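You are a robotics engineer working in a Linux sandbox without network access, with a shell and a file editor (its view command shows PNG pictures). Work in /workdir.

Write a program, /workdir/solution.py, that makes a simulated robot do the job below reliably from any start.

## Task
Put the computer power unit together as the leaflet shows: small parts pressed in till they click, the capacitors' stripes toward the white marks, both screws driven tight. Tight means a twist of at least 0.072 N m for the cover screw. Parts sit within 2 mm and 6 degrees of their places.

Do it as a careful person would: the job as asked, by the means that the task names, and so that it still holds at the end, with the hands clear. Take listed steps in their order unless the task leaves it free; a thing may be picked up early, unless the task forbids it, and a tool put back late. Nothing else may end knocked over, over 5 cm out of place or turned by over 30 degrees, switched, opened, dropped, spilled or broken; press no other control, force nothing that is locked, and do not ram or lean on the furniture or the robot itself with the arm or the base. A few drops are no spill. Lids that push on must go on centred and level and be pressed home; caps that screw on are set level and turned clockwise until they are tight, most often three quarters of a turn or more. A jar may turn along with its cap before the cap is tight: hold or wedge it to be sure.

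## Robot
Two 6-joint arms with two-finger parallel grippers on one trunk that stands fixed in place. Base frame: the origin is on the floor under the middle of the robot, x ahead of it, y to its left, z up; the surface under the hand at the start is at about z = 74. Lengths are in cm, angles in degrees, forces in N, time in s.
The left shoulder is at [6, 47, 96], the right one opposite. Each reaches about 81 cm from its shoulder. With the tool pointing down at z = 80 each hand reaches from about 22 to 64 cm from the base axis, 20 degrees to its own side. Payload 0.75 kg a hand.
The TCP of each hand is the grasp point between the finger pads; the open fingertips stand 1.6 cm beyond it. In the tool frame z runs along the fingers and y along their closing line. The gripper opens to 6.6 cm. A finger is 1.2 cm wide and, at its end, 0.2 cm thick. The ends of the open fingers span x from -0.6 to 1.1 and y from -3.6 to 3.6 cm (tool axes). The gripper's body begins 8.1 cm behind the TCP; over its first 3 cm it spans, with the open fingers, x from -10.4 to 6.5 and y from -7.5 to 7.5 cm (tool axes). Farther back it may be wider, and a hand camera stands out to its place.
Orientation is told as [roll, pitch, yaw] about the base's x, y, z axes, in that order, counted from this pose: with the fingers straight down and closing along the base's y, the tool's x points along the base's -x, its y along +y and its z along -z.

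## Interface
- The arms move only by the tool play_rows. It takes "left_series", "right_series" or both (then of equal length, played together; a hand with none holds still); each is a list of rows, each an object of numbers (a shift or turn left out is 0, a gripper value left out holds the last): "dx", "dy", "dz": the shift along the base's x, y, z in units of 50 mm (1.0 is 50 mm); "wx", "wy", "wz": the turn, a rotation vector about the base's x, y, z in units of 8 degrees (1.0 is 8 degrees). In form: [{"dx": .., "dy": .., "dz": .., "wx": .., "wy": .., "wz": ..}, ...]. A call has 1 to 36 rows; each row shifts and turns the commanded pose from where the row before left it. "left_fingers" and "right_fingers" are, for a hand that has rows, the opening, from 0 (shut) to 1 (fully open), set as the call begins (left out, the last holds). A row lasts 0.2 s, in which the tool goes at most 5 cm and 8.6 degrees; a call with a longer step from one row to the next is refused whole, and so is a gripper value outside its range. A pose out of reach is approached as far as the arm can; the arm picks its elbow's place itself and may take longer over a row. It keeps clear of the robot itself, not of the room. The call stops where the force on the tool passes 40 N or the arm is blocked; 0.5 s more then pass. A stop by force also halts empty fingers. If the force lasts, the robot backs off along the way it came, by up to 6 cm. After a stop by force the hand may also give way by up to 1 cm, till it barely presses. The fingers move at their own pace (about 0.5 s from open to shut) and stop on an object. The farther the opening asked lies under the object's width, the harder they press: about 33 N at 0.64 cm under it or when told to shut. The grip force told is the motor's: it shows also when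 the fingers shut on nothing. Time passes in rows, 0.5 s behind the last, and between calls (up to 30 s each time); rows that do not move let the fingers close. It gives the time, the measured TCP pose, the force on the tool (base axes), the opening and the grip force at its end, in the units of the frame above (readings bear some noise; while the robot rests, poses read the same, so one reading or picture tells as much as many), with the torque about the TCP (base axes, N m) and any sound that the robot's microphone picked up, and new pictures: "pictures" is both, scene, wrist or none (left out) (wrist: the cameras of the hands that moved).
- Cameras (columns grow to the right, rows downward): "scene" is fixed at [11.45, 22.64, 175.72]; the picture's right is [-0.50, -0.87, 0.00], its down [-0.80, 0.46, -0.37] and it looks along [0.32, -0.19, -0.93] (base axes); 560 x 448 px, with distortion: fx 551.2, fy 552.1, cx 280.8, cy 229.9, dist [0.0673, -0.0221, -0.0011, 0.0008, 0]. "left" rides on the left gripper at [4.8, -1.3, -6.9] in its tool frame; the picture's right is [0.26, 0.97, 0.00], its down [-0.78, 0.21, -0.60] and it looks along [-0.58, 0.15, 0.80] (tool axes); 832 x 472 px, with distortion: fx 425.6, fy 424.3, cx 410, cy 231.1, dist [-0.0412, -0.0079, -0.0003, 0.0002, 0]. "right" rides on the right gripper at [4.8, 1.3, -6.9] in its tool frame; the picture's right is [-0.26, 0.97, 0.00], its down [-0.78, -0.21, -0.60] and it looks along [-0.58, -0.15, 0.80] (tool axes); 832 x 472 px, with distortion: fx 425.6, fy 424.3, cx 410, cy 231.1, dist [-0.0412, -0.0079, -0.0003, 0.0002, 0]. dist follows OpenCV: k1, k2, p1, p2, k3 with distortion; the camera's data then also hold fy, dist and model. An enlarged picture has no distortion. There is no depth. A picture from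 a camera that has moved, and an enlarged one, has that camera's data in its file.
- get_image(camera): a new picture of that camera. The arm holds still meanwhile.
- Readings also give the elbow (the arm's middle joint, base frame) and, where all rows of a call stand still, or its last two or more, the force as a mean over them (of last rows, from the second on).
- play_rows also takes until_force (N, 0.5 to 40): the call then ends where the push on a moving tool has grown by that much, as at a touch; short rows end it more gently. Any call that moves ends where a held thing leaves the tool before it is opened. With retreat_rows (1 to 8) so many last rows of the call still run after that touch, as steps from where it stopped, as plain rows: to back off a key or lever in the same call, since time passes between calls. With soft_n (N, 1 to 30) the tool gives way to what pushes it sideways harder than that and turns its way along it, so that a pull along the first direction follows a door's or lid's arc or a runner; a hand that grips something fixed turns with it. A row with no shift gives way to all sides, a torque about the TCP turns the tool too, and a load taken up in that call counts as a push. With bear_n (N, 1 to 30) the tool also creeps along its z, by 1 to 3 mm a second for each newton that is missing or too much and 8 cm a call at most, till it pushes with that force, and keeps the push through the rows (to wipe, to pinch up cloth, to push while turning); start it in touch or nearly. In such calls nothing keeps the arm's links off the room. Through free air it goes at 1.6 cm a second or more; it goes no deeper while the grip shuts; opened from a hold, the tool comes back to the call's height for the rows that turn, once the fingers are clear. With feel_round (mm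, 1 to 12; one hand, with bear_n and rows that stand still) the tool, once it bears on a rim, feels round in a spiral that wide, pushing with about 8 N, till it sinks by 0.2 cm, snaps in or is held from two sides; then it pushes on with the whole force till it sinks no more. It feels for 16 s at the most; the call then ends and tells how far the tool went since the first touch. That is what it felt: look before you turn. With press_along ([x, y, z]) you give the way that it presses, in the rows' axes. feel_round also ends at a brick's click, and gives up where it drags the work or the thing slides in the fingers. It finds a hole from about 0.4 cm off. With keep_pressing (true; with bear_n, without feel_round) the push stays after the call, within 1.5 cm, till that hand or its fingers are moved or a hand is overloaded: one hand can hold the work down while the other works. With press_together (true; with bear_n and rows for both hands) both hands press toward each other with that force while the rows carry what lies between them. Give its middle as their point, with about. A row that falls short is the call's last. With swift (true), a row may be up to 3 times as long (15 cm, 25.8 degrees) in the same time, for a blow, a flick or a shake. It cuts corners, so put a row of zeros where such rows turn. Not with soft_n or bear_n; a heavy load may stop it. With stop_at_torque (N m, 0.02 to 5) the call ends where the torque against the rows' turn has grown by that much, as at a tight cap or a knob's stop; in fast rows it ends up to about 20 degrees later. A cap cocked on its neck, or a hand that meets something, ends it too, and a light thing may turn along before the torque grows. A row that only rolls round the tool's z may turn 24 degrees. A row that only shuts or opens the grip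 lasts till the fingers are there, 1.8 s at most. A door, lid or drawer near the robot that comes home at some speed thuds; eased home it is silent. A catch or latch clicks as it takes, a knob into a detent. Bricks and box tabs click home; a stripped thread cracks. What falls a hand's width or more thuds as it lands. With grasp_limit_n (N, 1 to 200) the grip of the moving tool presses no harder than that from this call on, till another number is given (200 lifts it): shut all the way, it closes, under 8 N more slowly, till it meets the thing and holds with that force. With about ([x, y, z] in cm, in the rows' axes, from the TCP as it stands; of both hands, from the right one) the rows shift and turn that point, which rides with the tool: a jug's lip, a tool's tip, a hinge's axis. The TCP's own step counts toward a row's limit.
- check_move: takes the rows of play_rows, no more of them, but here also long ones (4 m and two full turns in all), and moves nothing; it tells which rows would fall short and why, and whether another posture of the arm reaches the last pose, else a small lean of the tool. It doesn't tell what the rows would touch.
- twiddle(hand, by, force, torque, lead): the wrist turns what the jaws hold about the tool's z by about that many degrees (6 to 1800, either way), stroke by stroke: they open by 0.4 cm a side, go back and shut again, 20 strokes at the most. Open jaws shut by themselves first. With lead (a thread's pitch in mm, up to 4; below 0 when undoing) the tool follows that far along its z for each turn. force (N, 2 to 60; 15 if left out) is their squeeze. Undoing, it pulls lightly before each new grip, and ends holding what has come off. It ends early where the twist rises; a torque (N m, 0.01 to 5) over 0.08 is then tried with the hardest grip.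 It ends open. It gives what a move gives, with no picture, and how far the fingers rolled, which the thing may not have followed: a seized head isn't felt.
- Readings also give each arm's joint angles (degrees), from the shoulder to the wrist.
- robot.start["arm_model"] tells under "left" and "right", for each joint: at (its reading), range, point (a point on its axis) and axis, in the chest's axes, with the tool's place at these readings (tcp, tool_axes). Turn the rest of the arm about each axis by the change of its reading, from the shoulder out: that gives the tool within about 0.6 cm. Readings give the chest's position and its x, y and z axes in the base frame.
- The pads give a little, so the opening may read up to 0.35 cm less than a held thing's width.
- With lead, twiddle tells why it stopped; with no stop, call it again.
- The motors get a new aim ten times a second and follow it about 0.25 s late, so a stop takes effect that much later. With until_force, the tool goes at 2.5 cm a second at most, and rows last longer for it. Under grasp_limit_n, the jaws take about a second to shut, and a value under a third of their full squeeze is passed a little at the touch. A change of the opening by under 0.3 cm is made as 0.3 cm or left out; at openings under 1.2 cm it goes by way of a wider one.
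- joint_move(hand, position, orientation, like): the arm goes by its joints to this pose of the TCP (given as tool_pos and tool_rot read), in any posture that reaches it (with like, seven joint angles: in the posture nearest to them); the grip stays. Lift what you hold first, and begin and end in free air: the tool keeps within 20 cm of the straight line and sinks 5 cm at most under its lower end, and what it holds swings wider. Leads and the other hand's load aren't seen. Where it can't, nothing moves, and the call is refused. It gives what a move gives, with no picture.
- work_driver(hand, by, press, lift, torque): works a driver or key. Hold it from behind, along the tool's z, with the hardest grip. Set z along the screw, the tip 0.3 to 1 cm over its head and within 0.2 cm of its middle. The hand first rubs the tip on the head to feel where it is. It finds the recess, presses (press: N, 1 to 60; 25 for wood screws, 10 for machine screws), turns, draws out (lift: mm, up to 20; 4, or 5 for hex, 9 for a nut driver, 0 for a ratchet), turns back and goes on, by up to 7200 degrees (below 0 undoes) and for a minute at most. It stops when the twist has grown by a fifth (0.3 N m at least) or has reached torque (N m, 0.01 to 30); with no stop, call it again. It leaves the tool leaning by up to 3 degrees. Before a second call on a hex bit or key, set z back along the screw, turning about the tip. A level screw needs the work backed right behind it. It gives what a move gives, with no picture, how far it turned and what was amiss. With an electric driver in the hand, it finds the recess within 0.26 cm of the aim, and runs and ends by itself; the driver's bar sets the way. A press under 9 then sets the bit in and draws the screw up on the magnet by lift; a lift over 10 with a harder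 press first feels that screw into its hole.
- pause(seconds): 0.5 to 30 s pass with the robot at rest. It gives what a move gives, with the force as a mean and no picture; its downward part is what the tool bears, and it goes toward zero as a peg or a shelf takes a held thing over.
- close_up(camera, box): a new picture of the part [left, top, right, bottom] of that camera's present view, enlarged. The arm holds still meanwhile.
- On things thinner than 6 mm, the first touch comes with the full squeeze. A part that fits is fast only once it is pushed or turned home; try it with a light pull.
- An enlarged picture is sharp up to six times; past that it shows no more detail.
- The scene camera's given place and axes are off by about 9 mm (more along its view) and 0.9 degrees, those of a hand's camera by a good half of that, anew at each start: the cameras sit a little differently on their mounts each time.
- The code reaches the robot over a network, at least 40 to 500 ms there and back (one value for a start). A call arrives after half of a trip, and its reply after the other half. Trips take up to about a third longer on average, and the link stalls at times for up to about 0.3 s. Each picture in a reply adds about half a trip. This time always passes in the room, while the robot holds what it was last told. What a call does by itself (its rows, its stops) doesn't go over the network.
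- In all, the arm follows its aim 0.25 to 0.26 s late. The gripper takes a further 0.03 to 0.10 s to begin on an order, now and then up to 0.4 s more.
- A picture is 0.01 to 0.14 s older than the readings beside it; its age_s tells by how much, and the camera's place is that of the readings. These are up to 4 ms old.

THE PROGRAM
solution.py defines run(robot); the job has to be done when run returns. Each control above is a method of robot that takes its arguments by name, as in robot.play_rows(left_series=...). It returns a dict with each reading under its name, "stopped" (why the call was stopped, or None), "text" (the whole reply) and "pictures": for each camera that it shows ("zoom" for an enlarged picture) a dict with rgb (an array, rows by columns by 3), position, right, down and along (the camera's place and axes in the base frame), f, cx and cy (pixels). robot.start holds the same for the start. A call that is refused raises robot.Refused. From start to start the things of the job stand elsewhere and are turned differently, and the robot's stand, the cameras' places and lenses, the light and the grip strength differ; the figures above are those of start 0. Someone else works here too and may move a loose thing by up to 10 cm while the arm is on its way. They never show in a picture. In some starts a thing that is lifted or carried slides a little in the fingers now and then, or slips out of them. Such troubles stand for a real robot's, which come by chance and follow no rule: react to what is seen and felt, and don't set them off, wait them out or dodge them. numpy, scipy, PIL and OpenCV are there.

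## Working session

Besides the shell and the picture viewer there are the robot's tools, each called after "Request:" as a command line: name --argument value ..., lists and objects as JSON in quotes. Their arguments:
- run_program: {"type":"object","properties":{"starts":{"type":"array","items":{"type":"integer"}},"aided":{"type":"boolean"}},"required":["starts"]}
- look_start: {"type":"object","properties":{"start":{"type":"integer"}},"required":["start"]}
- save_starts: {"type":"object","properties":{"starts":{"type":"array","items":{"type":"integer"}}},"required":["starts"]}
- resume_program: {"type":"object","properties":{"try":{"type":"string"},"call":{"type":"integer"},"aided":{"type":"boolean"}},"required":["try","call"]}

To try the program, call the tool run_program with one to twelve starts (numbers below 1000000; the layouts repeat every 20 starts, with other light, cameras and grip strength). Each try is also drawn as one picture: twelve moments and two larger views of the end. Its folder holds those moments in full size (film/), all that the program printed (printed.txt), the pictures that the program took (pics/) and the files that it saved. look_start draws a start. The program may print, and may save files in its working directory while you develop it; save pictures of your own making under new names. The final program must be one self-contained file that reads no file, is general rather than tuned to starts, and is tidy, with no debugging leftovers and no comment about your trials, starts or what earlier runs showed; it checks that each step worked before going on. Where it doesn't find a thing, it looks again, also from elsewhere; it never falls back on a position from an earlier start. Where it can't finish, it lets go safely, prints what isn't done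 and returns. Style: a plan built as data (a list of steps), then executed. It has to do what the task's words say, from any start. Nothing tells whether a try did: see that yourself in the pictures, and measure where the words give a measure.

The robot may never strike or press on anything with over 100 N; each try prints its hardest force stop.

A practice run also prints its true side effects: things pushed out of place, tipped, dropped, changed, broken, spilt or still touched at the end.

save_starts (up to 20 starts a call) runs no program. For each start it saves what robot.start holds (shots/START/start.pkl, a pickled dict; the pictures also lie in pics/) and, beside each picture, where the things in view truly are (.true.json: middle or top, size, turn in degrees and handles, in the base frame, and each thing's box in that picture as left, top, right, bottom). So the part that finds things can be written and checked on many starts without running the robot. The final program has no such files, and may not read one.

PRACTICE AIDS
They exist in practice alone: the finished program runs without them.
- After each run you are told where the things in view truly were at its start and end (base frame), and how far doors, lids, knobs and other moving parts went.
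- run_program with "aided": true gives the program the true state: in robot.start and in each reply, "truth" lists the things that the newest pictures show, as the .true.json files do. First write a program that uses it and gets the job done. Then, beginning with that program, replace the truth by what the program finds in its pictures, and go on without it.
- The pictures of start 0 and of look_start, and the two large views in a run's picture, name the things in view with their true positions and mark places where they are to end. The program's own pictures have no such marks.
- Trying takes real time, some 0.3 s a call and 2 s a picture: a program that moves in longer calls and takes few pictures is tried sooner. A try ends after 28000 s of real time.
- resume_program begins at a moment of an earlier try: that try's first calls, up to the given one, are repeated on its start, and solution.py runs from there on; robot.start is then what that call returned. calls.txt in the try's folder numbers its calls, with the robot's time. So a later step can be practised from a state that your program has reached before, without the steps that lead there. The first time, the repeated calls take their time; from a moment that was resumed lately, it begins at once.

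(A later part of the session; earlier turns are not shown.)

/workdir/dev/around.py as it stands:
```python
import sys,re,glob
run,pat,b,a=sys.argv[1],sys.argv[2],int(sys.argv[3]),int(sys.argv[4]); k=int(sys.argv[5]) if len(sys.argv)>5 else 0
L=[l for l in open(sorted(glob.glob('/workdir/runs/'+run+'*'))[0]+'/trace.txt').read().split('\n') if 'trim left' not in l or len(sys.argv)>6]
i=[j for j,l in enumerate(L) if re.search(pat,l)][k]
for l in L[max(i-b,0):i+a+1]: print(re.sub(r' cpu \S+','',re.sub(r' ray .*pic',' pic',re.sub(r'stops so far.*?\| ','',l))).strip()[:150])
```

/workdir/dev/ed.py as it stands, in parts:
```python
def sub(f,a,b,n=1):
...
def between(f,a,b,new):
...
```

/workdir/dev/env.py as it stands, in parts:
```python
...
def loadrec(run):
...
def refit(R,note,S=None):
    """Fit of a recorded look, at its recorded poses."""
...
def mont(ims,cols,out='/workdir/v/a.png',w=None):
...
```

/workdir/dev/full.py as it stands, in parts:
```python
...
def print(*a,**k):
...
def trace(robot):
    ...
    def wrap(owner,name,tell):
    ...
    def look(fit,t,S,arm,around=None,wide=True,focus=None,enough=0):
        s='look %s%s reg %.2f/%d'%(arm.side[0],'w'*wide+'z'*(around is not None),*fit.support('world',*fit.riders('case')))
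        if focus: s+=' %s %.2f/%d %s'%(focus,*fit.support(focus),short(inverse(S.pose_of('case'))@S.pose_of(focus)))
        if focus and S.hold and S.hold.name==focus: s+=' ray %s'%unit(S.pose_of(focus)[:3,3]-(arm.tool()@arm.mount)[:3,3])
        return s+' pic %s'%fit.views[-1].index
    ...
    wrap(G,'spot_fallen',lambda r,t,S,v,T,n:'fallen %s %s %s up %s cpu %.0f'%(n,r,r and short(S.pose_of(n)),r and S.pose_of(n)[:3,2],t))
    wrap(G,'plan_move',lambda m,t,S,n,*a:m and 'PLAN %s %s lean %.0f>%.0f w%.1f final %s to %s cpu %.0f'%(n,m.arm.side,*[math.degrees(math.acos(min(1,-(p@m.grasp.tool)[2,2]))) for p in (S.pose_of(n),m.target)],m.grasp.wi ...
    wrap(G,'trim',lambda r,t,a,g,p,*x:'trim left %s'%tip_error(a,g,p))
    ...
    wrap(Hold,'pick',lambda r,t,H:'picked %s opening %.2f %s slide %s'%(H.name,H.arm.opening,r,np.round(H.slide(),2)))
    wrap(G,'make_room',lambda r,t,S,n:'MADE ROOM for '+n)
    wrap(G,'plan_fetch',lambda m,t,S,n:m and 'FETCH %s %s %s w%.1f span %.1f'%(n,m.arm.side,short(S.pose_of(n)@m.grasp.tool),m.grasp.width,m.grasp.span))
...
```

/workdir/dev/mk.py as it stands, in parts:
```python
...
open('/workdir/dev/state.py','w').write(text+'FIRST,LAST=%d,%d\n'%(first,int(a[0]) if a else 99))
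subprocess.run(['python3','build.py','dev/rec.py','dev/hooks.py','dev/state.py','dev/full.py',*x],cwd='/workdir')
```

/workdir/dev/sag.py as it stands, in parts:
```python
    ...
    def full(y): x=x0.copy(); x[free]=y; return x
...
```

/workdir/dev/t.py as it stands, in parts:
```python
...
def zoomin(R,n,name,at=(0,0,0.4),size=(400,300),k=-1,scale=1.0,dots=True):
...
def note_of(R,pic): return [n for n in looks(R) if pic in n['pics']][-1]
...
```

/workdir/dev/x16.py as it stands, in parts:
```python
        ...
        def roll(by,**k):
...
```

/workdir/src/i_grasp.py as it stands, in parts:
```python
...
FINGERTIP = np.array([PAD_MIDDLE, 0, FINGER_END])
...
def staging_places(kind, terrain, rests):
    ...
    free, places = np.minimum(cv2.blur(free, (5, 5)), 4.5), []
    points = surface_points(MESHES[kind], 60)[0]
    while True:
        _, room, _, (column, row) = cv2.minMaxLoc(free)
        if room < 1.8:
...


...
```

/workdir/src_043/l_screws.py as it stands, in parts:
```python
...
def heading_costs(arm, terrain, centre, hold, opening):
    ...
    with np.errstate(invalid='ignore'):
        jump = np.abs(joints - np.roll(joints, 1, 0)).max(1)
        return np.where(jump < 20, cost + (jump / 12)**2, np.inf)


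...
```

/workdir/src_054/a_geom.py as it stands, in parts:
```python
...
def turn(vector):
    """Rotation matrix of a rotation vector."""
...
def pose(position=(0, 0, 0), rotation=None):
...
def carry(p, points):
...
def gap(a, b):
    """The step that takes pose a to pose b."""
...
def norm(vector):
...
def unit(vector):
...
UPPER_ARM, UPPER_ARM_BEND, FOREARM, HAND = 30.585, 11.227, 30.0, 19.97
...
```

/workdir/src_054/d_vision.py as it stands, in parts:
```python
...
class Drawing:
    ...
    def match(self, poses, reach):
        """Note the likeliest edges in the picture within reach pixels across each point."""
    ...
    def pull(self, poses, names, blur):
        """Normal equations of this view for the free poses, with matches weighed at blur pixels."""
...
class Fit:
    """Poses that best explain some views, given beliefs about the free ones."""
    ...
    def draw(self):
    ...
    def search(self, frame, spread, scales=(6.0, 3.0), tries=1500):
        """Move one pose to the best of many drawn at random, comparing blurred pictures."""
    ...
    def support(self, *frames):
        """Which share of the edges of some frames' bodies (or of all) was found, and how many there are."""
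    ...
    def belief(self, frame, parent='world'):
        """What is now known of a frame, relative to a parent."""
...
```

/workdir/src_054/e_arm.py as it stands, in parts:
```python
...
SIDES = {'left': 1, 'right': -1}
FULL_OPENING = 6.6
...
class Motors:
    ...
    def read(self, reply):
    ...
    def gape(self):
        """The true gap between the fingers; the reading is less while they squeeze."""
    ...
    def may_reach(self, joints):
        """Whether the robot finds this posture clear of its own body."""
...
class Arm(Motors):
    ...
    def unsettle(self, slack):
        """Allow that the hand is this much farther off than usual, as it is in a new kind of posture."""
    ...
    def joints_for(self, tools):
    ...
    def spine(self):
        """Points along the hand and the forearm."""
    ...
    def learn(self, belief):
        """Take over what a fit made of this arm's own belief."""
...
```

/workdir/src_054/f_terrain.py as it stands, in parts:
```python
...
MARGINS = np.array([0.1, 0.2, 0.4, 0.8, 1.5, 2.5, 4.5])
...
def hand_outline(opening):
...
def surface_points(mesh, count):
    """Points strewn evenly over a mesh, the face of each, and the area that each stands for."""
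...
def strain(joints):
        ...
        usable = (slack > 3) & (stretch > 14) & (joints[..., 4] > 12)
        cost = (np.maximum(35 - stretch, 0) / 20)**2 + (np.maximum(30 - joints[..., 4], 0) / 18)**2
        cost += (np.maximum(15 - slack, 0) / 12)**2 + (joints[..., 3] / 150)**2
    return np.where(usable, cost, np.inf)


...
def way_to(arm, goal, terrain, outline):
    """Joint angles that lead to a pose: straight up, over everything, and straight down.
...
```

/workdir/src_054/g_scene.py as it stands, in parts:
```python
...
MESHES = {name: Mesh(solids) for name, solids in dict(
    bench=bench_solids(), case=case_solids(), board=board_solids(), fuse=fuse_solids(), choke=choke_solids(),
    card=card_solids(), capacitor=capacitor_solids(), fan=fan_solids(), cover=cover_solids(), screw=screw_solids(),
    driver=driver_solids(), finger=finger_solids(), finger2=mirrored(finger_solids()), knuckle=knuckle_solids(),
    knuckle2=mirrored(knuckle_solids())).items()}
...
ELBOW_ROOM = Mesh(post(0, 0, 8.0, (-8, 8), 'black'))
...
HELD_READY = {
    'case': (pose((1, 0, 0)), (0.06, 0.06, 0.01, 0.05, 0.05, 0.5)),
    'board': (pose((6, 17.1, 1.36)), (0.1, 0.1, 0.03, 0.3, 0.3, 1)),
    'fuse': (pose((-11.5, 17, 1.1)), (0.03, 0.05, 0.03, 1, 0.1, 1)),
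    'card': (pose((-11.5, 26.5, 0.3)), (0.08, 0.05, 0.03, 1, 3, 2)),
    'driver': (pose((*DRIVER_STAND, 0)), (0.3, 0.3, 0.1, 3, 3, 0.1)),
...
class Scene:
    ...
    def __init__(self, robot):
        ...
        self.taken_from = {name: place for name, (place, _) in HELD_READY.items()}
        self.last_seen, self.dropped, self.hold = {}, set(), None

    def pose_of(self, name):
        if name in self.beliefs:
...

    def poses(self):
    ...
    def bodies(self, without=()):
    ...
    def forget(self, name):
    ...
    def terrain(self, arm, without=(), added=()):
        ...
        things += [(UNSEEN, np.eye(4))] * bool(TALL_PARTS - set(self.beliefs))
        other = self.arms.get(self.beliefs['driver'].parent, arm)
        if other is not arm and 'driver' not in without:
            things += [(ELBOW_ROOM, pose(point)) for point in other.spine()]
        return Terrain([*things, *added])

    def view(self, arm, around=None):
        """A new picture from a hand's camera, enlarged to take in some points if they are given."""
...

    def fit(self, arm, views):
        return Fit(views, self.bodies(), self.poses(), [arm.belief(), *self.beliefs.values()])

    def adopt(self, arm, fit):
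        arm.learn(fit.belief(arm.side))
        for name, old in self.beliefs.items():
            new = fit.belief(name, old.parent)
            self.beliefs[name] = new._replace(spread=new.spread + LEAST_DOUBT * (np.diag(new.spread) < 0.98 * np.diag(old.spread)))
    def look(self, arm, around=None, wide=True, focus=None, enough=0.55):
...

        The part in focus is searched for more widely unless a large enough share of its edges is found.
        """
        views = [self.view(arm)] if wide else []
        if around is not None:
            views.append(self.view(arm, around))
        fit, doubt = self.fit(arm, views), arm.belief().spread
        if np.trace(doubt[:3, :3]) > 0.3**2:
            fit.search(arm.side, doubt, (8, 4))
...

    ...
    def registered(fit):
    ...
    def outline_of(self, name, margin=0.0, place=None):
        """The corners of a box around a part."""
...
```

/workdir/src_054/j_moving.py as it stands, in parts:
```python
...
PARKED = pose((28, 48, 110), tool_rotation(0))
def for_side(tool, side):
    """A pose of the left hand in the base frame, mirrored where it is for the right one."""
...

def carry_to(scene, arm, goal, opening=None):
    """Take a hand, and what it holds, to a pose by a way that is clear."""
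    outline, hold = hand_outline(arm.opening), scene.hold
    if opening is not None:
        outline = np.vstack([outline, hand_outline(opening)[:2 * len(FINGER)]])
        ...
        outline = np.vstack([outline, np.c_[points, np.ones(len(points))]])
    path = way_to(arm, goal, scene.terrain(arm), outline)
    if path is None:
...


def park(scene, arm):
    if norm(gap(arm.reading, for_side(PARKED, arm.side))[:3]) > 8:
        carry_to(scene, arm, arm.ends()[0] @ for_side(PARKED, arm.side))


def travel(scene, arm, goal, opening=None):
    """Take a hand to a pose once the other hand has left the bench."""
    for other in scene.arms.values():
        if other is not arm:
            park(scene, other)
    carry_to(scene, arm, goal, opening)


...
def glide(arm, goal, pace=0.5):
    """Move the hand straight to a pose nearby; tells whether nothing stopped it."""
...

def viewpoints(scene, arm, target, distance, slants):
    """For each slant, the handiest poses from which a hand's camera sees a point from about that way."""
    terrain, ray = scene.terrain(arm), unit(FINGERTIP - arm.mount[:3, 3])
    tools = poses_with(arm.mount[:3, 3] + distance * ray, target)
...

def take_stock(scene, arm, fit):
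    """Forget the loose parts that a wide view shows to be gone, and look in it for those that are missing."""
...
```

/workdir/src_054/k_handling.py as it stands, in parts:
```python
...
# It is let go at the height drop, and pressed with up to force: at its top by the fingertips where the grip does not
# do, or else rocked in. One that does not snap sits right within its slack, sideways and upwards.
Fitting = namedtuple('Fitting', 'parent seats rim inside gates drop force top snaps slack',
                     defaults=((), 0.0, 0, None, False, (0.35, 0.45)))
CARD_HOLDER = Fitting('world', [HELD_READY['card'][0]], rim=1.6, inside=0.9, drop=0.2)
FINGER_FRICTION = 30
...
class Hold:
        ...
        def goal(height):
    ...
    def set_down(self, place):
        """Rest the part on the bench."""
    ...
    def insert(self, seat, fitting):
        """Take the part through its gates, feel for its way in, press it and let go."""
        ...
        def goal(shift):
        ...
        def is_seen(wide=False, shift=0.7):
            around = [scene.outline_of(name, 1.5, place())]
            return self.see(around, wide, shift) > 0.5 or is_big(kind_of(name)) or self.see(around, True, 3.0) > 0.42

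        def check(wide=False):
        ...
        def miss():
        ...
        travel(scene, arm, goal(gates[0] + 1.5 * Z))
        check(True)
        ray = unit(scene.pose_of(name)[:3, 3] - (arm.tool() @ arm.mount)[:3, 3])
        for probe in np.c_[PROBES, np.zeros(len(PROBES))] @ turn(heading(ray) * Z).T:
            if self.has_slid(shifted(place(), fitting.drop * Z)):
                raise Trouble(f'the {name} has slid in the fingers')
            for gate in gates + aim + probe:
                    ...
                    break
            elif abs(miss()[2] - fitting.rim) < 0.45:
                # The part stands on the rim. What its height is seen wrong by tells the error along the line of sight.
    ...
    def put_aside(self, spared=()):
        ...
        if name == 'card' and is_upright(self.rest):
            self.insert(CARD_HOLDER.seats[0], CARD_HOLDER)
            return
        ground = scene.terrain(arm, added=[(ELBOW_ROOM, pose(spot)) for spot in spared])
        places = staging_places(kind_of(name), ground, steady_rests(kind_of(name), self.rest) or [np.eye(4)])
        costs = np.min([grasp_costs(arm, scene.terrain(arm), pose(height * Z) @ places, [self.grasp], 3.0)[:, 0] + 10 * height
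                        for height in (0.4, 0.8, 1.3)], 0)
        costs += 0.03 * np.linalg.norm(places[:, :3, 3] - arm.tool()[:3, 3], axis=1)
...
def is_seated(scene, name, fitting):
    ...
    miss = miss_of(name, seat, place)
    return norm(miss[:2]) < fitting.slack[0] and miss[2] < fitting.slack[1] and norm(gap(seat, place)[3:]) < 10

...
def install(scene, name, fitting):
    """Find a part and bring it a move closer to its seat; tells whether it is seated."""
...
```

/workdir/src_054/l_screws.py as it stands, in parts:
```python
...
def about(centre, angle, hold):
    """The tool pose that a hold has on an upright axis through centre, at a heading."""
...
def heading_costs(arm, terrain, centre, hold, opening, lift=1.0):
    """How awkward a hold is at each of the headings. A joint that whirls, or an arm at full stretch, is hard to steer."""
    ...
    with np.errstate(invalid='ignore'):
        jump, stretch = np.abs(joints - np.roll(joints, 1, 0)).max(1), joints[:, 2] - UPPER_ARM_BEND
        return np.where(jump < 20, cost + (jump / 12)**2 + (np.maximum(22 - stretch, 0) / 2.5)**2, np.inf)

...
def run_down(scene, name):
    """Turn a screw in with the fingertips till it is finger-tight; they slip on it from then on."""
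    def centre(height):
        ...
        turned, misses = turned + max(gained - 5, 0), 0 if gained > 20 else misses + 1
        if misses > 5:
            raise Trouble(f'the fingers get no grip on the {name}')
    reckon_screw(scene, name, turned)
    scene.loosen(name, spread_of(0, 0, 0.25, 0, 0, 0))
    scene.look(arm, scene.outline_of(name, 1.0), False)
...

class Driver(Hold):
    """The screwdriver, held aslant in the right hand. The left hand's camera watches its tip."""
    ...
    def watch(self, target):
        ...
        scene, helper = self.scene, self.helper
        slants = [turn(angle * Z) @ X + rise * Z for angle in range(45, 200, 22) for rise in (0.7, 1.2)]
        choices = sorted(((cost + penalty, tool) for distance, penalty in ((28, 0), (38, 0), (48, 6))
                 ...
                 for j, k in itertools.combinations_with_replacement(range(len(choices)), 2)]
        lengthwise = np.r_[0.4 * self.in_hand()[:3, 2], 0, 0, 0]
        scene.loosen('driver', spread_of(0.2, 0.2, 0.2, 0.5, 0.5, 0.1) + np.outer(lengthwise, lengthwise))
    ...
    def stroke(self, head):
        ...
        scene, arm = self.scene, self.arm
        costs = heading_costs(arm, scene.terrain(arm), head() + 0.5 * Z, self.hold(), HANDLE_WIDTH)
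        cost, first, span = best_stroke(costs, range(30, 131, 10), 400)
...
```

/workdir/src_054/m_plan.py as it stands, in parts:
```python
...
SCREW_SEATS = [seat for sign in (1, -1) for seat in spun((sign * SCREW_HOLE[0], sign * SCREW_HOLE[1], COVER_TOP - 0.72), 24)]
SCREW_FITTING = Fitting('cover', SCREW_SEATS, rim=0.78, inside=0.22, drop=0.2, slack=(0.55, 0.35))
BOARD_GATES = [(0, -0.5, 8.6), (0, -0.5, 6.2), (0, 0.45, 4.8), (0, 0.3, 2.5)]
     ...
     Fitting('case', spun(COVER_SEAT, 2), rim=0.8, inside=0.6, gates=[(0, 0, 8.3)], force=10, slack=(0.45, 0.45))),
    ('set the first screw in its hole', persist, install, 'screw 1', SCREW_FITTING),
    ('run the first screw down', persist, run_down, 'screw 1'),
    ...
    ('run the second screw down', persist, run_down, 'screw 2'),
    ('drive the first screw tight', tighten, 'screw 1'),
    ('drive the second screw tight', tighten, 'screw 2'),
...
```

```bash
cd /workdir && export OMP_NUM_THREADS=1 OPENBLAS_NUM_THREADS=1 && cat dev/hooks.py && cat > dev/rd.py <<'E'
exec(open('dev/t.py').read())
import re
for run in sys.argv[1:]:
    R=loadrec(run); L=open(R['dir']+'/trace.txt').read().split('\n'); out=[]; name='screw 1'
    for i,l in enumerate(L):
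        if 'run the first screw down' in l: name='screw 2'; out.append('|')
        m=re.search(r'look \w+ reg \S+ pic (\d+)',l)
        if m and 'turned' in L[i-1] and len(out)<(14 if name=='screw 1' else 30):
            n=note_of(R,int(m.group(1))); f=refit(R,n).draw()
            for d in f.drawings: d.match(f.poses,4*d.view.zoom); d.pull(f.poses,f.names,0.8)
            out.append('%.2f'%f.support(name)[0])
    print(run,' '.join(out),flush=True)
E
(python3 dev/rd.py 054_start93 054_start96 054_start94 054_start95 054_start98 054_start99 > /tmp/a.txt &  python3 dev/rd.py 054_start100 054_start101 054_start102 054_start103 054_start104 053_start88 > /tmp/b.txt; wait); cat /tmp/a.txt /tmp/b.txt
```

```text
def instrument(robot):
    old=Scene.adopt
    def adopt(S,arm,fit):
        robot.note('look',side=arm.side,poses=fit.poses,before=S.poses(),mount=arm.mount,gape=arm.gape(),pics=[v.index for v in fit.views],support={n:fit.support(n) for n in fit.poses},parents={n:b.parent for n,b in S.beliefs.items()})
        old(S,arm,fit)
    Scene.adopt=adopt
    init=View.__init__
    def vinit(v,picture,*a,**k): init(v,picture,*a,**k); v.index=picture.get('index')
    View.__init__=vinit
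def snapshot(S,tag):
    st=dict(beliefs={n:tuple(b) for n,b in S.beliefs.items()},extra={k:v for k,v in vars(S).items() if k not in('robot','arms','beliefs','hold')},
            hold={k:(tuple(v) if k=='grasp' else v) for k,v in vars(S.hold).items() if k not in ('scene','arm','helper')} if S.hold else None,
            held=(type(S.hold).__name__,S.hold.arm.side) if S.hold else None,
            arms={s:{k:v for k,v in vars(a).items() if k not in('robot','kinematics','reply')} for s,a in S.arms.items()},
            wide={s:{k:v for k,v in S.robot.start['pictures'][s].items() if k!='rgb'} for s in S.arms})
    S.robot.note('snap',name=tag,state=st); print('SNAP',tag,'call',len(S.robot.log)+S.robot.base)
def restore(robot,st):
    robot.start=dict(robot.start); robot.start['pictures']={s:dict(p,rgb=np.zeros((472,832,3),np.uint8)) for s,p in st['wide'].items()}
    S=Scene(robot); S.beliefs={n:Belief(*b) for n,b in st['beliefs'].items()}; vars(S).update(st['extra'])
    if st.get('hold'):
        cls,side=st.get('held',('Driver','right')); cls=globals()[cls]
        S.hold=cls.__new__(cls); vars(S.hold).update({k:(Grasp(*v) if k=='grasp' else v) for k,v in st['hold'].items()},scene=S,arm=S.arms[side],helper=S.arms['left'])
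    for s,a in S.arms.items():
        vars(a).update(st['arms'][s])
        if 'told_mount' not in st['arms'][s]: a.told_mount=TOLD0[s]
        a.crept(a.read,robot.start)
    return S
Recorder.base=0
TOLD0={s:np.array(m) for s,m in {'left': [[0.25665787185464833, -0.7741103248157537, -0.578688121382054, 4.804037574830012], [0.9665022860761922, 0.20572887299101522, 0.1534567099456418, -1.2480795429292542], [0.00026043144404004664, -0.5986892648373568, 0.8009813333305389, -6.905846829617829], [0.0, 0.0, 0.0, 1.0]], 'right': [[-0.25620152866852064, -0.7746355652753939, -0.5781872687273419, 4.755389290191996], [0.9666227621871533, -0.2059967606978659, -0.1523344025611542, 1.2461388001309643], [-0.0011010583957298762, -0.5979172815636428, 0.801557054786465, -6.911006496128863], [0.0, 0.0, 0.0, 1.0]]}.items()}
054_start93 0.82 0.86 0.86 0.86 0.82 0.85 0.85 0.86 0.86 0.86 0.83 0.83 0.84 0.81 | 0.49 0.31 0.83 0.44 0.83 0.45 0.71 0.31 0.29 0.23 0.29 0.28 0.29 0.22 0.23
054_start96 0.85 0.81 0.83 0.81 0.79 0.86 0.89 0.87 0.88 0.84 0.87 0.86 0.87 0.87 | 0.42 0.41 0.36 0.43 0.41 0.44 0.37 0.40 0.40 0.35 0.41 0.39 0.39 0.23 0.19
054_start94 0.82 0.88 0.87 0.87 0.86 0.87 0.87 0.84 0.84 0.78 0.84 0.86 0.87 0.84 | 0.55 0.44 0.29 0.33 0.36 0.35 0.32 0.30 0.29 0.29 0.29 0.34 0.27 0.23 0.28
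054_start95 0.80 0.87 0.87 0.88 0.86 0.88 0.87 0.86 0.86 0.86 0.82 0.81 0.84 0.84 | 0.84 0.82 0.77 0.87 0.81 0.86 0.86 0.88 0.85 0.89 0.87 0.89 0.86 0.85 0.88
054_start98 0.77 0.81 0.84 0.78 0.78 0.83 0.76 0.78 0.86 0.83 0.82 0.83 0.81 0.83 | 0.80 0.87 0.82 0.86 0.86 0.86 0.88 0.84 0.84 0.82 0.77 0.88 0.79 0.82 0.79
054_start99 0.75 0.84 0.85 0.84 0.83 0.86 0.87 0.85 0.84 0.85 0.83 0.82 0.81 0.82 | 0.84 0.73 0.83 0.89 0.82 0.84 0.89 0.89 0.89 0.89 0.89 0.87 0.87 0.85 0.83
054_start100 0.83 0.82 0.83 0.77 0.82 0.79 0.80 0.77 0.86 0.84 0.85 0.84 0.86 0.83 | 0.77 0.83 0.85 0.83 0.88 0.87 0.88 0.85 0.83 0.85 0.80 0.81 0.83 0.80 0.82
054_start101 0.79 0.85 0.86 0.87 0.87 0.86 0.87 0.86 0.87 0.86 0.83 0.81 0.81 0.80 | 0.84 0.86 0.85 0.86 0.87 0.87 0.87 0.88 0.84 0.84 0.86 0.84 0.86 0.85 0.88
054_start102 0.79 0.86 0.87 0.87 0.86 0.88 0.85 0.88 0.88 0.85 0.83 0.85 0.84 0.81 | 0.80 0.81 0.81 0.85 0.86 0.84 0.84 0.85 0.83 0.82 0.84 0.86 0.87 0.86 0.84
054_start103 0.15 0.69 0.72 0.84 0.80 0.86 0.87 0.81 0.84 0.83 0.87 0.86 0.87 0.85 | 0.76 0.88 0.86 0.87 0.87 0.86 0.86 0.88 0.87 0.86 0.85 0.84 0.84 0.84 0.84
054_start104 0.78 0.78 0.73 0.73 0.76 0.77 0.81 0.84 0.79 0.73 0.85 0.85 0.84 0.84 | 0.71 0.82 0.85 0.86 0.85 0.84 0.84 0.85 0.84 0.85 0.83 0.83 0.81 0.84 0.84
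053_start88 0.86 0.90 0.90 0.88 0.90 0.91 0.90 0.88 0.89 0.89 0.82 0.86 0.84 0.85 | 0.81 0.77 0.78 0.82 0.86 0.84 0.83 0.82 0.84 0.83 0.87 0.88 0.88 0.88 0.84
```

```bash
cd /workdir && export OMP_NUM_THREADS=1 OPENBLAS_NUM_THREADS=1 && python3 dev/around.py 054_start94 "Done: set the second screw" 5 12; python3 dev/around.py 054_start94 "Done: run the second screw" 6 60 | grep -v travel | cut -c1-130; rm -f v/a.png; python3 - <<'E'
exec(open('dev/t.py').read())
import re
R=loadrec('054_start94'); L=open(R['dir']+'/trace.txt').read().split('\n')
i=[k for k,l in enumerate(L) if 'set the second screw' in l][0]
P=[int(re.search(r'pic (\d+)',l).group(1)) for l in L[i:] if 'look' in l and 'pic' in l]
ims=[zoomin(R,note_of(R,p),'screw 2',at=(0,0,1.0),size=(400,360),dots=True,scale=0.9) for p in [P[0],P[1],P[2],P[6],P[12],P[16],P[-12],P[-8]]]
mont(ims,4,w=350)
E
```

```text
[1151 t2018] look rz reg 0.76/384 screw 2 0.80/28 (-4.76 6.51 7.62|-1 -1 134) pic 292
[1152 t2019] pressed None clicked 0
[1156 t2023] look rwz reg 0.75/860 screw 2 0.85/68 (-4.88 6.36 7.74|-1 -1 135) pic 294
[1156 t2023] sits_right True (-4.90 6.34 7.09|-0 -1 135)
SNAP s13 call 1156
Done: set the second screw in its hole.
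[1158 t2037] travel left (-3.49 6.47 12.59|-61 -169 0) q [ 58  19 100  -1  59  16]
[1158 t2037] turned 0
[1160 t2037] look lwz reg 0.85/1266 pic 296
[1162 t2041] lower left [ 0.06 -0.   -0.29 -0.21 -0.1   0.54] F [-2.4  3.5 10.2]
[1166 t2058] turned 165
[1167 t2058] look lz reg 0.84/453 pic 297
[1170 t2062] lower left [-0.04 -0.03 -0.3  -0.44  0.05 -0.05] F [-2.4  5.2  8.7]
[1174 t2078] turned 330
[1175 t2078] look lz reg 0.83/455 pic 298
[1177 t2082] lower left [ 0.03  0.01 -0.3  -0.37 -0.31  0.55] F [-2.6  4.1 10. ]
[1181 t2097] turned 496
[1182 t2097] look lz reg 0.84/427 pic 299
[1282 t2362] look lz reg 0.84/435 pic 312
[1286 t2368] lower left [ 0.01 -0.03 -0.35 -0.12 -0.24  0.53] F [-4.7  8.6  8.2]
[1290 t2384] turned 2803
[1291 t2384] look lz reg 0.85/441 pic 313
[1292 t2386] turned 2803
SNAP s14 call 1292
Done: run the second screw down.
[1297 t2396] look rwz reg 0.84/1034 driver 0.83/284 (-9.78 -31.02 -0.03|1 1 0) pic 315
[1300 t2402] look rwz reg 0.00/0 driver 0.77/415 (-9.76 -31.04 0.01|0 2 0) pic 317
[1302 t2405] look rz reg 0.00/0 driver 0.82/172 (-9.77 -31.05 -0.00|0 2 -0) pic 318
[1309 t2416] look rz reg 0.00/0 driver 0.76/164 (-9.87 -31.27 2.64|-0 2 -0) pic 319
[1309 t2416] picked driver opening 2.99 True slide [-0.06 -0.07  0.07 -0.52  0.93 -0.  ]
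[1309 t2416] stroke Stroke(cost=np.float64(7.317395681460887), first=np.int64(135), span=70)
[1325 t2437] twists from 135 F 0.0 [0.02 0.03 0.14 0.16 0.15 0.18 0.16 0.2  0.21 0.14 0.11 0.14 0.18 0.15]
[1330 t2449] look lwz reg 0.75/944 driver 0.84/169 (4.90 -6.55 9.76|-1 -0 -35) pic 321
[1334 t2455] look lwz reg 0.82/1180 driver 0.86/178 (4.82 -6.52 9.85|-1 -1 -35) pic 323
[1337 t2459] look lz reg 0.87/652 driver 0.88/89 (4.85 -6.34 9.20|-1 -0 -34) pic 324
[1339 t2460] look lz reg 0.87/635 driver 0.88/90 (4.85 -6.31 9.20|-1 -0 -34) pic 325
[1340 t2462] lower left [-0.03  0.03 -0.18  1.66 -0.56  0.19] F [-9.7 -7.9 -0.8]
[1342 t2463] look lz reg 0.87/628 driver 0.89/87 (4.84 -6.41 8.69|-2 0 -35) pic 326
[1345 t2466] look lz reg 0.87/626 driver 0.89/87 (4.84 -6.41 8.66|-2 -0 -35) pic 327
[1345 t2466] seated [ 0.02  0.01 -0.3 ]
[1360 t2484] twists from 135 F 10 [0.03 0.06 0.15 0.14 0.14 0.2  0.2  0.19 0.2  0.16 0.11 0.2  0.12 0.14]
[1361 t2485] ease at [ 5.59 -6.59 25.16] F [-5.6 -6.1 -1.9]
[1363 t2489] STROKE (False, np.int64(70))
[1369 t2504] look lwz reg 0.84/600 driver 0.79/171 (-9.93 -30.92 9.52|-0 1 0) pic 329
[1373 t2510] look lwz reg 0.69/591 driver 0.86/176 (-9.97 -30.94 9.57|0 1 -0) pic 331
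[1376 t2518] lower left [-0.08 -0.05 -0.01  0.5  -2.6  -0.25] F [-3.9 -0.8  0.3]
[1378 t2519] look lz reg 0.79/272 driver 0.90/89 (-9.75 -31.04 6.79|-1 3 0) pic 332
[1381 t2533] lower left [ 0.11 -0.11 -0.15 -0.33 -0.65 -0.41] F [-2.  -1.7  6.4]
[1388 t2546] look rwz reg 0.83/834 driver 0.83/309 (-9.81 -31.02 0.20|2 -1 0) pic 334
[1392 t2559] look rwz reg 0.00/0 driver 0.71/417 (-9.81 -31.00 0.14|2 -1 0) pic 336
[1394 t2562] look rz reg 0.00/0 driver 0.81/168 (-9.85 -30.97 0.14|1 -1 -0) pic 337
[1401 t2573] look rz reg 0.00/0 driver 0.76/169 (-9.85 -31.11 2.94|1 -0 -0) pic 338
[1401 t2573] picked driver opening 3.23 True slide [-0.07 -0.    0.06  1.18 -0.32  0.13]
[1401 t2573] stroke Stroke(cost=np.float64(7.356715938991587), first=np.int64(135), span=70)
[1418 t2601] twists from 135 F 0.0 [0.06 0.15 0.08 0.16 0.19 0.1  0.18 0.21 0.07 0.14 0.14 0.14 0.14 0.12]
[1423 t2612] look lwz reg 0.79/956 driver 0.86/173 (4.90 -6.51 10.01|0 1 175) pic 340
[1427 t2618] look lwz reg 0.82/1184 driver 0.86/178 (4.87 -6.52 10.01|-0 1 175) pic 342
[1433 t2627] look lz reg 0.86/684 driver 0.90/81 (4.77 -6.38 9.48|0 1 175) pic 343
[1436 t2630] look lz reg 0.86/703 driver 0.90/82 (4.78 -6.39 9.21|0 1 176) pic 344
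[1437 t2632] lower left [-0.02  0.07 -0.04  1.2  -0.54  0.31] F [-17.4 -14.   -3.5]
[1439 t2633] look lz reg 0.86/695 driver 0.90/78 (4.84 -6.46 8.57|1 2 175) pic 345
[1442 t2635] look lz reg 0.86/688 driver 0.90/80 (4.84 -6.43 8.56|1 2 175) pic 346
[1442 t2635] seated [ 0.01 -0.03 -0.41]
[1449 t2647] twists from 135 F 10 [0.07 0.17 0.33 0.36 0.43 0.45]
[1450 t2648] ease at [ 5.84 -6.63 25.41] F [-12.6  -8.1  -2.6]
[1452 t2652] STROKE (np.True_, np.int64(30))
SNAP s15 call 1452
Done: drive the first screw tight.
[1452 t2652] stroke Stroke(cost=np.float64(5.048940448294424), first=np.int64(120), span=110)
[1476 t2677] twists from 120 F 0.0 [0.18 0.15 0.13 0.2  0.17 0.13 0.13 0.13 0.12 0.11 0.06 0.07 0.12 0.13 0.1  0.14 0.03 0.14 0.12
[1481 t2688] look lwz reg 0.73/1137 driver 0.87/179 (-4.87 6.54 10.36|0 1 160) pic 348
[1485 t2695] look lwz reg 0.82/1574 driver 0.80/162 (-4.81 6.60 10.40|0 1 160) pic 350
[1491 t2703] look lz reg 0.87/940 driver 0.88/77 (-4.86 6.44 9.16|1 2 160) pic 351
[1493 t2705] look lz reg 0.87/932 driver 0.88/79 (-4.87 6.43 9.13|1 2 160) pic 352
[1494 t2707] lower left [-0.12 -0.17 -0.29  0.47 -0.43 -0.46] F [3.6 3.6 5.6]
[1496 t2708] look lz reg 0.87/919 driver 0.87/74 (-4.71 6.59 8.71|1 2 161) pic 353
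[1499 t2711] look lz reg 0.87/910 driver 0.86/75 (-4.53 6.48 9.54|-1 1 160) pic 354
```

View /workdir/v/a.png

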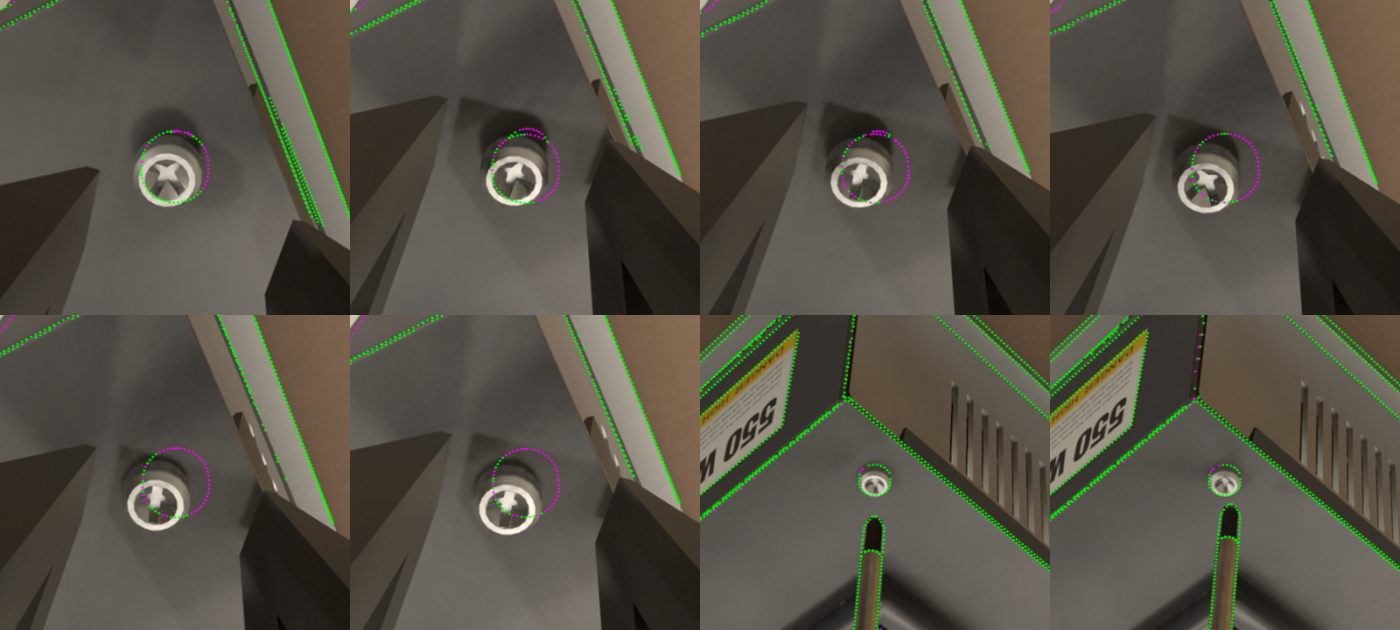

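```bash
cd /workdir && export OMP_NUM_THREADS=1 OPENBLAS_NUM_THREADS=1 && python3 - <<'E'
import sys; sys.path.insert(0,'dev')
from ed import *
# stretch
sub('f_terrain.py',"""        cost = (np.maximum(35 - stretch, 0) / 20)**2 + (np.maximum(30 - joints[..., 4], 0) / 18)**2
        cost += (np.maximum(15 - slack, 0) / 12)**2 + (joints[..., 3] / 150)**2""",
"""        cost = (np.maximum(35 - stretch, 0) / 20)**2 + (np.maximum(24 - stretch, 0) / 3.5)**2 + (joints[..., 3] / 150)**2
        cost += (np.maximum(15 - slack, 0) / 12)**2 + (np.maximum(30 - joints[..., 4], 0) / 18)**2""")
sub('l_screws.py',"""    \"\"\"How awkward a hold is at each of the headings. A joint that whirls, or an arm at full stretch, is hard to steer.\"\"\"""",
"""    \"\"\"How awkward a hold is at each of the headings. A joint that whirls is hard to steer.\"\"\"""")
sub('l_screws.py',"""        jump, stretch = np.abs(joints - np.roll(joints, 1, 0)).max(1), joints[:, 2] - UPPER_ARM_BEND
        return np.where(jump < 20, cost + (jump / 12)**2 + (np.maximum(22 - stretch, 0) / 2.5)**2, np.inf)""",
"""        jump = np.abs(joints - np.roll(joints, 1, 0)).max(1)
        return np.where(jump < 20, cost + (jump / 12)**2, np.inf)""")
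# staging
sub('i_grasp.py',"points = surface_points(MESHES[kind], 60)[0]\n    while True:","points = np.vstack([surface_points(MESHES[kind], 200)[0], MESHES[kind].points])\n    while True:")
sub('k_handling.py',"""            self.insert(CARD_HOLDER.seats[0], CARD_HOLDER)
            return
""","""            self.insert(CARD_HOLDER.seats[0], CARD_HOLDER)
            return
        if name == 'board' and not spared:
            self.set_down(HELD_READY['board'][0])
            return
""")
# joint looks
sub('g_scene.py',"self.last_seen, self.dropped, self.hold = {}, set(), None","self.last_seen, self.dropped, self.hold, self.helpers = {}, set(), None, []")
sub('g_scene.py',"""        other = self.arms.get(self.beliefs['driver'].parent, arm)
        if other is not arm and 'driver' not in without:
            things += [(ELBOW_ROOM, pose(point)) for point in other.spine()]
""","")
sub('g_scene.py',"""    def pose_of(self, name):""","""    def other(self, arm):
        return next(other for other in self.arms.values() if other is not arm)

    def pose_of(self, name):""")
sub('g_scene.py',"""    def fit(self, arm, views):
        return Fit(views, self.bodies(), self.poses(), [arm.belief(), *self.beliefs.values()])

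    def adopt(self, arm, fit):
        arm.learn(fit.belief(arm.side))
""","""    def fit(self, arm, views):
        return Fit(views, self.bodies(), self.poses(), [*(hand.belief() for hand in (arm, *self.helpers)), *self.beliefs.values()])

    def adopt(self, arm, fit):
        for hand in (arm, *self.helpers):
            hand.learn(fit.belief(hand.side))
""")
sub('g_scene.py',"""        The part in focus is searched for more widely unless a large enough share of its edges is found.
        \"\"\"
        views = [self.view(arm)] if wide else []
        if around is not None:
            views.append(self.view(arm, around))
""","""        The part in focus is searched for more widely unless a large enough share of its edges is found.
        The camera of a hand that has been called to help takes an enlarged picture too.
        \"\"\"
        views = [self.view(arm)] if wide else []
        if around is not None:
            views += [self.view(hand, around) for hand in (*self.helpers, arm)]
""")
sub('j_moving.py',"""def carry_to(scene, arm, goal, opening=None):
    \"\"\"Take a hand, and what it holds, to a pose by a way that is clear.\"\"\"
    outline, hold = hand_outline(arm.opening), scene.hold
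""","""def is_parked(arm):
    return norm(gap(arm.reading, for_side(PARKED, arm.side))[:3]) < 8


def room_for(arm):
    \"\"\"The room that has to be left to an arm while it is at the bench.\"\"\"
    return [] if is_parked(arm) else [(ELBOW_ROOM, pose(point)) for point in arm.spine()]


def carry_to(scene, arm, goal, opening=None):
    \"\"\"Take a hand, and what it holds, to a pose by a way that is clear.\"\"\"
    outline, hold, scene.helpers = hand_outline(arm.opening), scene.hold, []
""")
sub('j_moving.py',"way_to(arm, goal, scene.terrain(arm), outline)","way_to(arm, goal, scene.terrain(arm, added=room_for(scene.other(arm))), outline)")
sub('j_moving.py',"    if norm(gap(arm.reading, for_side(PARKED, arm.side))[:3]) > 8:\n","    if not is_parked(arm):\n")
sub('j_moving.py',"""    for other in scene.arms.values():
        if other is not arm:
            park(scene, other)
""","""    park(scene, scene.other(arm))
""")
sub('j_moving.py',"def viewpoints(scene, arm, target, distance, slants):","def viewpoints(scene, arm, target, distance, slants, added=()):")
sub('j_moving.py',"terrain, ray = scene.terrain(arm), unit(FINGERTIP","terrain, ray = scene.terrain(arm, added=added), unit(FINGERTIP")
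sub('j_moving.py',"""def take_stock(""","""def lookouts(scene, arm, target, rises):
    \"\"\"Where a hand's camera can see a point that the other hand works at: the cost, the pose and the way from the point.\"\"\"
    slants = [turn(SIDES[arm.side] * angle * Z) @ X + rise * Z for angle in range(45, 200, 22) for rise in rises]
    choices = [(cost + penalty, tool, unit((tool @ arm.mount)[:3, 3] - target)) for distance, penalty in ((28, 0), (38, 0), (48, 6))
               for cost, _, tool in viewpoints(scene, arm, target, distance, slants, room_for(scene.other(arm)))]
    return sorted(choices, key=lambda choice: choice[0])


def call_helper(scene, arm, tool, target):
    \"\"\"Have the other camera join in the looks at a point, so that it sees it past a hand at a pose and between its fingers.\"\"\"
    helper, outline = scene.other(arm), hand_outline(arm.opening)
    points, margins = carry(tool, outline[:, :3]) - target, MARGINS[outline[:, 3].astype(int) + 1]
    choices = [(cost + 15 * (abs(unit(way[:2]) @ tool[:2, 1]) - 0.65)**2 + 3 * way[2], place)
               for cost, place, way in lookouts(scene, helper, target, (0.6, 1.0))
               if (np.linalg.norm(np.cross(points, way), axis=1) > margins).all()]
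    for _, place in sorted(choices, key=lambda choice: choice[0]):
        if helper.may_reach(helper.joints_for(place)):
            carry_to(scene, helper, place, FULL_OPENING)
            helper.unsettle(0.2)
            scene.helpers = [helper] * scene.registered(scene.look(helper))
            arm.unsettle(0.1)
            return


def take_stock(""")
between('l_screws.py',"        slants = [turn(angle * Z) @ X + rise","        lengthwise =","""        choices = lookouts(scene, helper, target, (0.7, 1.2))
        pairs = [(choices[j][0] + choices[k][0] + 40 * max(choices[j][2] @ choices[k][2] - 0.8, 0), k, j)
                 for j, k in itertools.combinations_with_replacement(range(len(choices)), 2)]
""")
sub('l_screws.py',"heading_costs(arm, scene.terrain(arm), head()","heading_costs(arm, scene.terrain(arm), head()")
# insertion
sub('k_handling.py',"""# do, or else rocked in. One that does not snap sits right within its slack, sideways and upwards.
Fitting = namedtuple('Fitting', 'parent seats rim inside gates drop force top snaps slack',
                     defaults=((), 0.0, 0, None, False, (0.35, 0.45)))""","""# do, or else rocked in. One that does not snap sits right within its slack, sideways and upwards.
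# One that is watched is seen from the side by the other hand's camera as it goes in.
Fitting = namedtuple('Fitting', 'parent seats rim inside gates drop force top snaps slack watched',
                     defaults=((), 0.0, 0, None, False, (0.35, 0.45), False))""")
sub('k_handling.py',"around = [scene.outline_of(name, 1.5, place())]\n","around = [scene.outline_of(name, 2.5 if fitting.watched else 1.5, place())]\n")
sub('k_handling.py',"""        check(True)
        ray =""","""        check(True)
        if fitting.watched:
            call_helper(scene, arm, goal(fitting.rim * Z), place()[:3, 3] + fitting.rim * Z)
            check()
        ray =""")
sub('k_handling.py',"elif abs(miss()[2] - fitting.rim) < 0.45:","elif abs(miss()[2] - fitting.rim) < 0.45 and not scene.helpers:")
sub('k_handling.py',"norm(gap(seat, place)[3:]) < 10","norm(gap(seat, place)[3:]) < 15")
sub('l_screws.py',"""        if misses > 5:
""","""        if misses > 5:
            glide(arm, about(centre(3.0), first, hold))
            scene.forget(name)
""")
sub('l_screws.py',"""class Driver(Hold):""","""def screw_in(scene, name, fitting):
    \"\"\"Bring a screw a move closer to its hole; once it stands there, run it down. Tells whether it is down.\"\"\"
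    return install(scene, name, fitting) and run_down(scene, name)


class Driver(Hold):""")
sub('m_plan.py',"slack=(0.55, 0.35))","slack=(0.55, 0.35), watched=True)")
between('m_plan.py',"    ('set the first screw in its hole'","    ('drive the first","""    ('set the first screw in its hole and run it down', persist, screw_in, 'screw 1', SCREW_FITTING),
    ('set the second screw in its hole and run it down', persist, screw_in, 'screw 2', SCREW_FITTING),
""")
# dev
sub('dev/hooks.py',"pics=[v.index for v in fit.views],","pics=[v.index for v in fit.views],eyes=[(v.frame,v.mount) for v in fit.views],gapes={s:a.gape() for s,a in S.arms.items()},")
sub('dev/hooks.py',"not in('robot','arms','beliefs','hold')}","not in('robot','arms','beliefs','hold','helpers')}")
sub('dev/full.py',"'z'*(around is not None),","'z'*(around is not None)+'+'*len(S.helpers),")
sub('dev/full.py',"    wrap(G,'make_room'","    wrap(G,'call_helper',lambda r,t,S,a,T,p:'HELPER %d way %s dist %.0f y %s cpu %.0f'%(len(S.helpers),unit((S.other(a).tool()@S.other(a).mount)[:3,3]-p),norm((S.other(a).tool()@S.other(a).mount)[:3,3]-p),T[:3,1],t))\n    wrap(G,'make_room'")
E
sed -n '/^class View/,/^class Drawing/p' src/d_vision.py | head -40; grep -n "helper" src/l_screws.py
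```

```text
class View:
    """A picture without distortion, from a camera that rides at mount on the pose named frame."""

    def __init__(self, picture, frame, mount, bodies=()):
        self.frame, self.mount, self.bodies = frame, mount, list(bodies)
        self.f, self.centre = float(picture['f']), np.array([picture['cx'], picture['cy']], float)
        self.rgb = np.ascontiguousarray(picture['rgb'])
        self.height, self.width = self.rgb.shape[:2]
        self.zoom = math.sqrt(self.f / 425)
        if 'dist' in picture:
            lens = np.array([[self.f, 0, self.centre[0]], [0, picture['fy'], self.centre[1]], [0, 0, 1]])
            ideal = np.array([[self.f, 0, self.centre[0]], [0, self.f, self.centre[1]], [0, 0, 1]])
            maps = cv2.initUndistortRectifyMap(lens, np.asarray(picture['dist'], float), None, ideal,
                                               (self.width, self.height), cv2.CV_32FC1)
            self.rgb = cv2.remap(self.rgb, *maps, cv2.INTER_CUBIC, borderMode=cv2.BORDER_REPLICATE)
        self.tones = tones(cv2.GaussianBlur(self.rgb.astype(np.float32), (0, 0), 0.7))

    def camera(self, poses):
        return poses[self.frame] @ self.mount

    def pinned(self, poses):
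        """Have the view stay where it was taken when the hands move on."""
        self.bodies = [body._replace(frame='world', offset=poses[body.frame] @ body.offset) for body in self.bodies]
        self.frame, self.mount = 'world', self.camera(poses)
        return self

    def pixels(self, local):
        return self.f * local[..., :2] / np.maximum(local[..., 2:], 0.05) + self.centre

    def project(self, poses, points):
        return self.pixels(carry(inverse(self.camera(poses)), points))

    def on_level(self, poses, pixels, height):
        """Where the rays through these pixels meet a level plane."""
        camera = self.camera(poses)
        pixels = np.asarray(pixels, float)
        rays = np.concatenate([(pixels - self.centre) / self.f, np.ones(pixels.shape[:-1] + (1,))], -1) @ camera[:3, :3].T
        return camera[:3, 3] + rays * ((height - camera[2, 3]) / np.minimum(rays[..., 2:], -1e-3))

    def holds(self, pixels, margin=0):
123:        self.helper, self.taken_at = scene.arms['left'], HEADINGS[np.argmin(costs)]
153:        share, count = scene.look(self.helper, around, wide, 'driver', 1.0 if wide else 0.55).support('driver')
158:        """Bring the helper's camera to see the tip over a target from two sides in turn."""
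159:        scene, helper = self.scene, self.helper
160:        choices = lookouts(scene, helper, target, (0.7, 1.2))
166:            carry_to(scene, helper, choices[k][1], FULL_OPENING)
167:            helper.unsettle(0.2)
214:        park(scene, self.helper)
260:        park(scene, self.helper)
```

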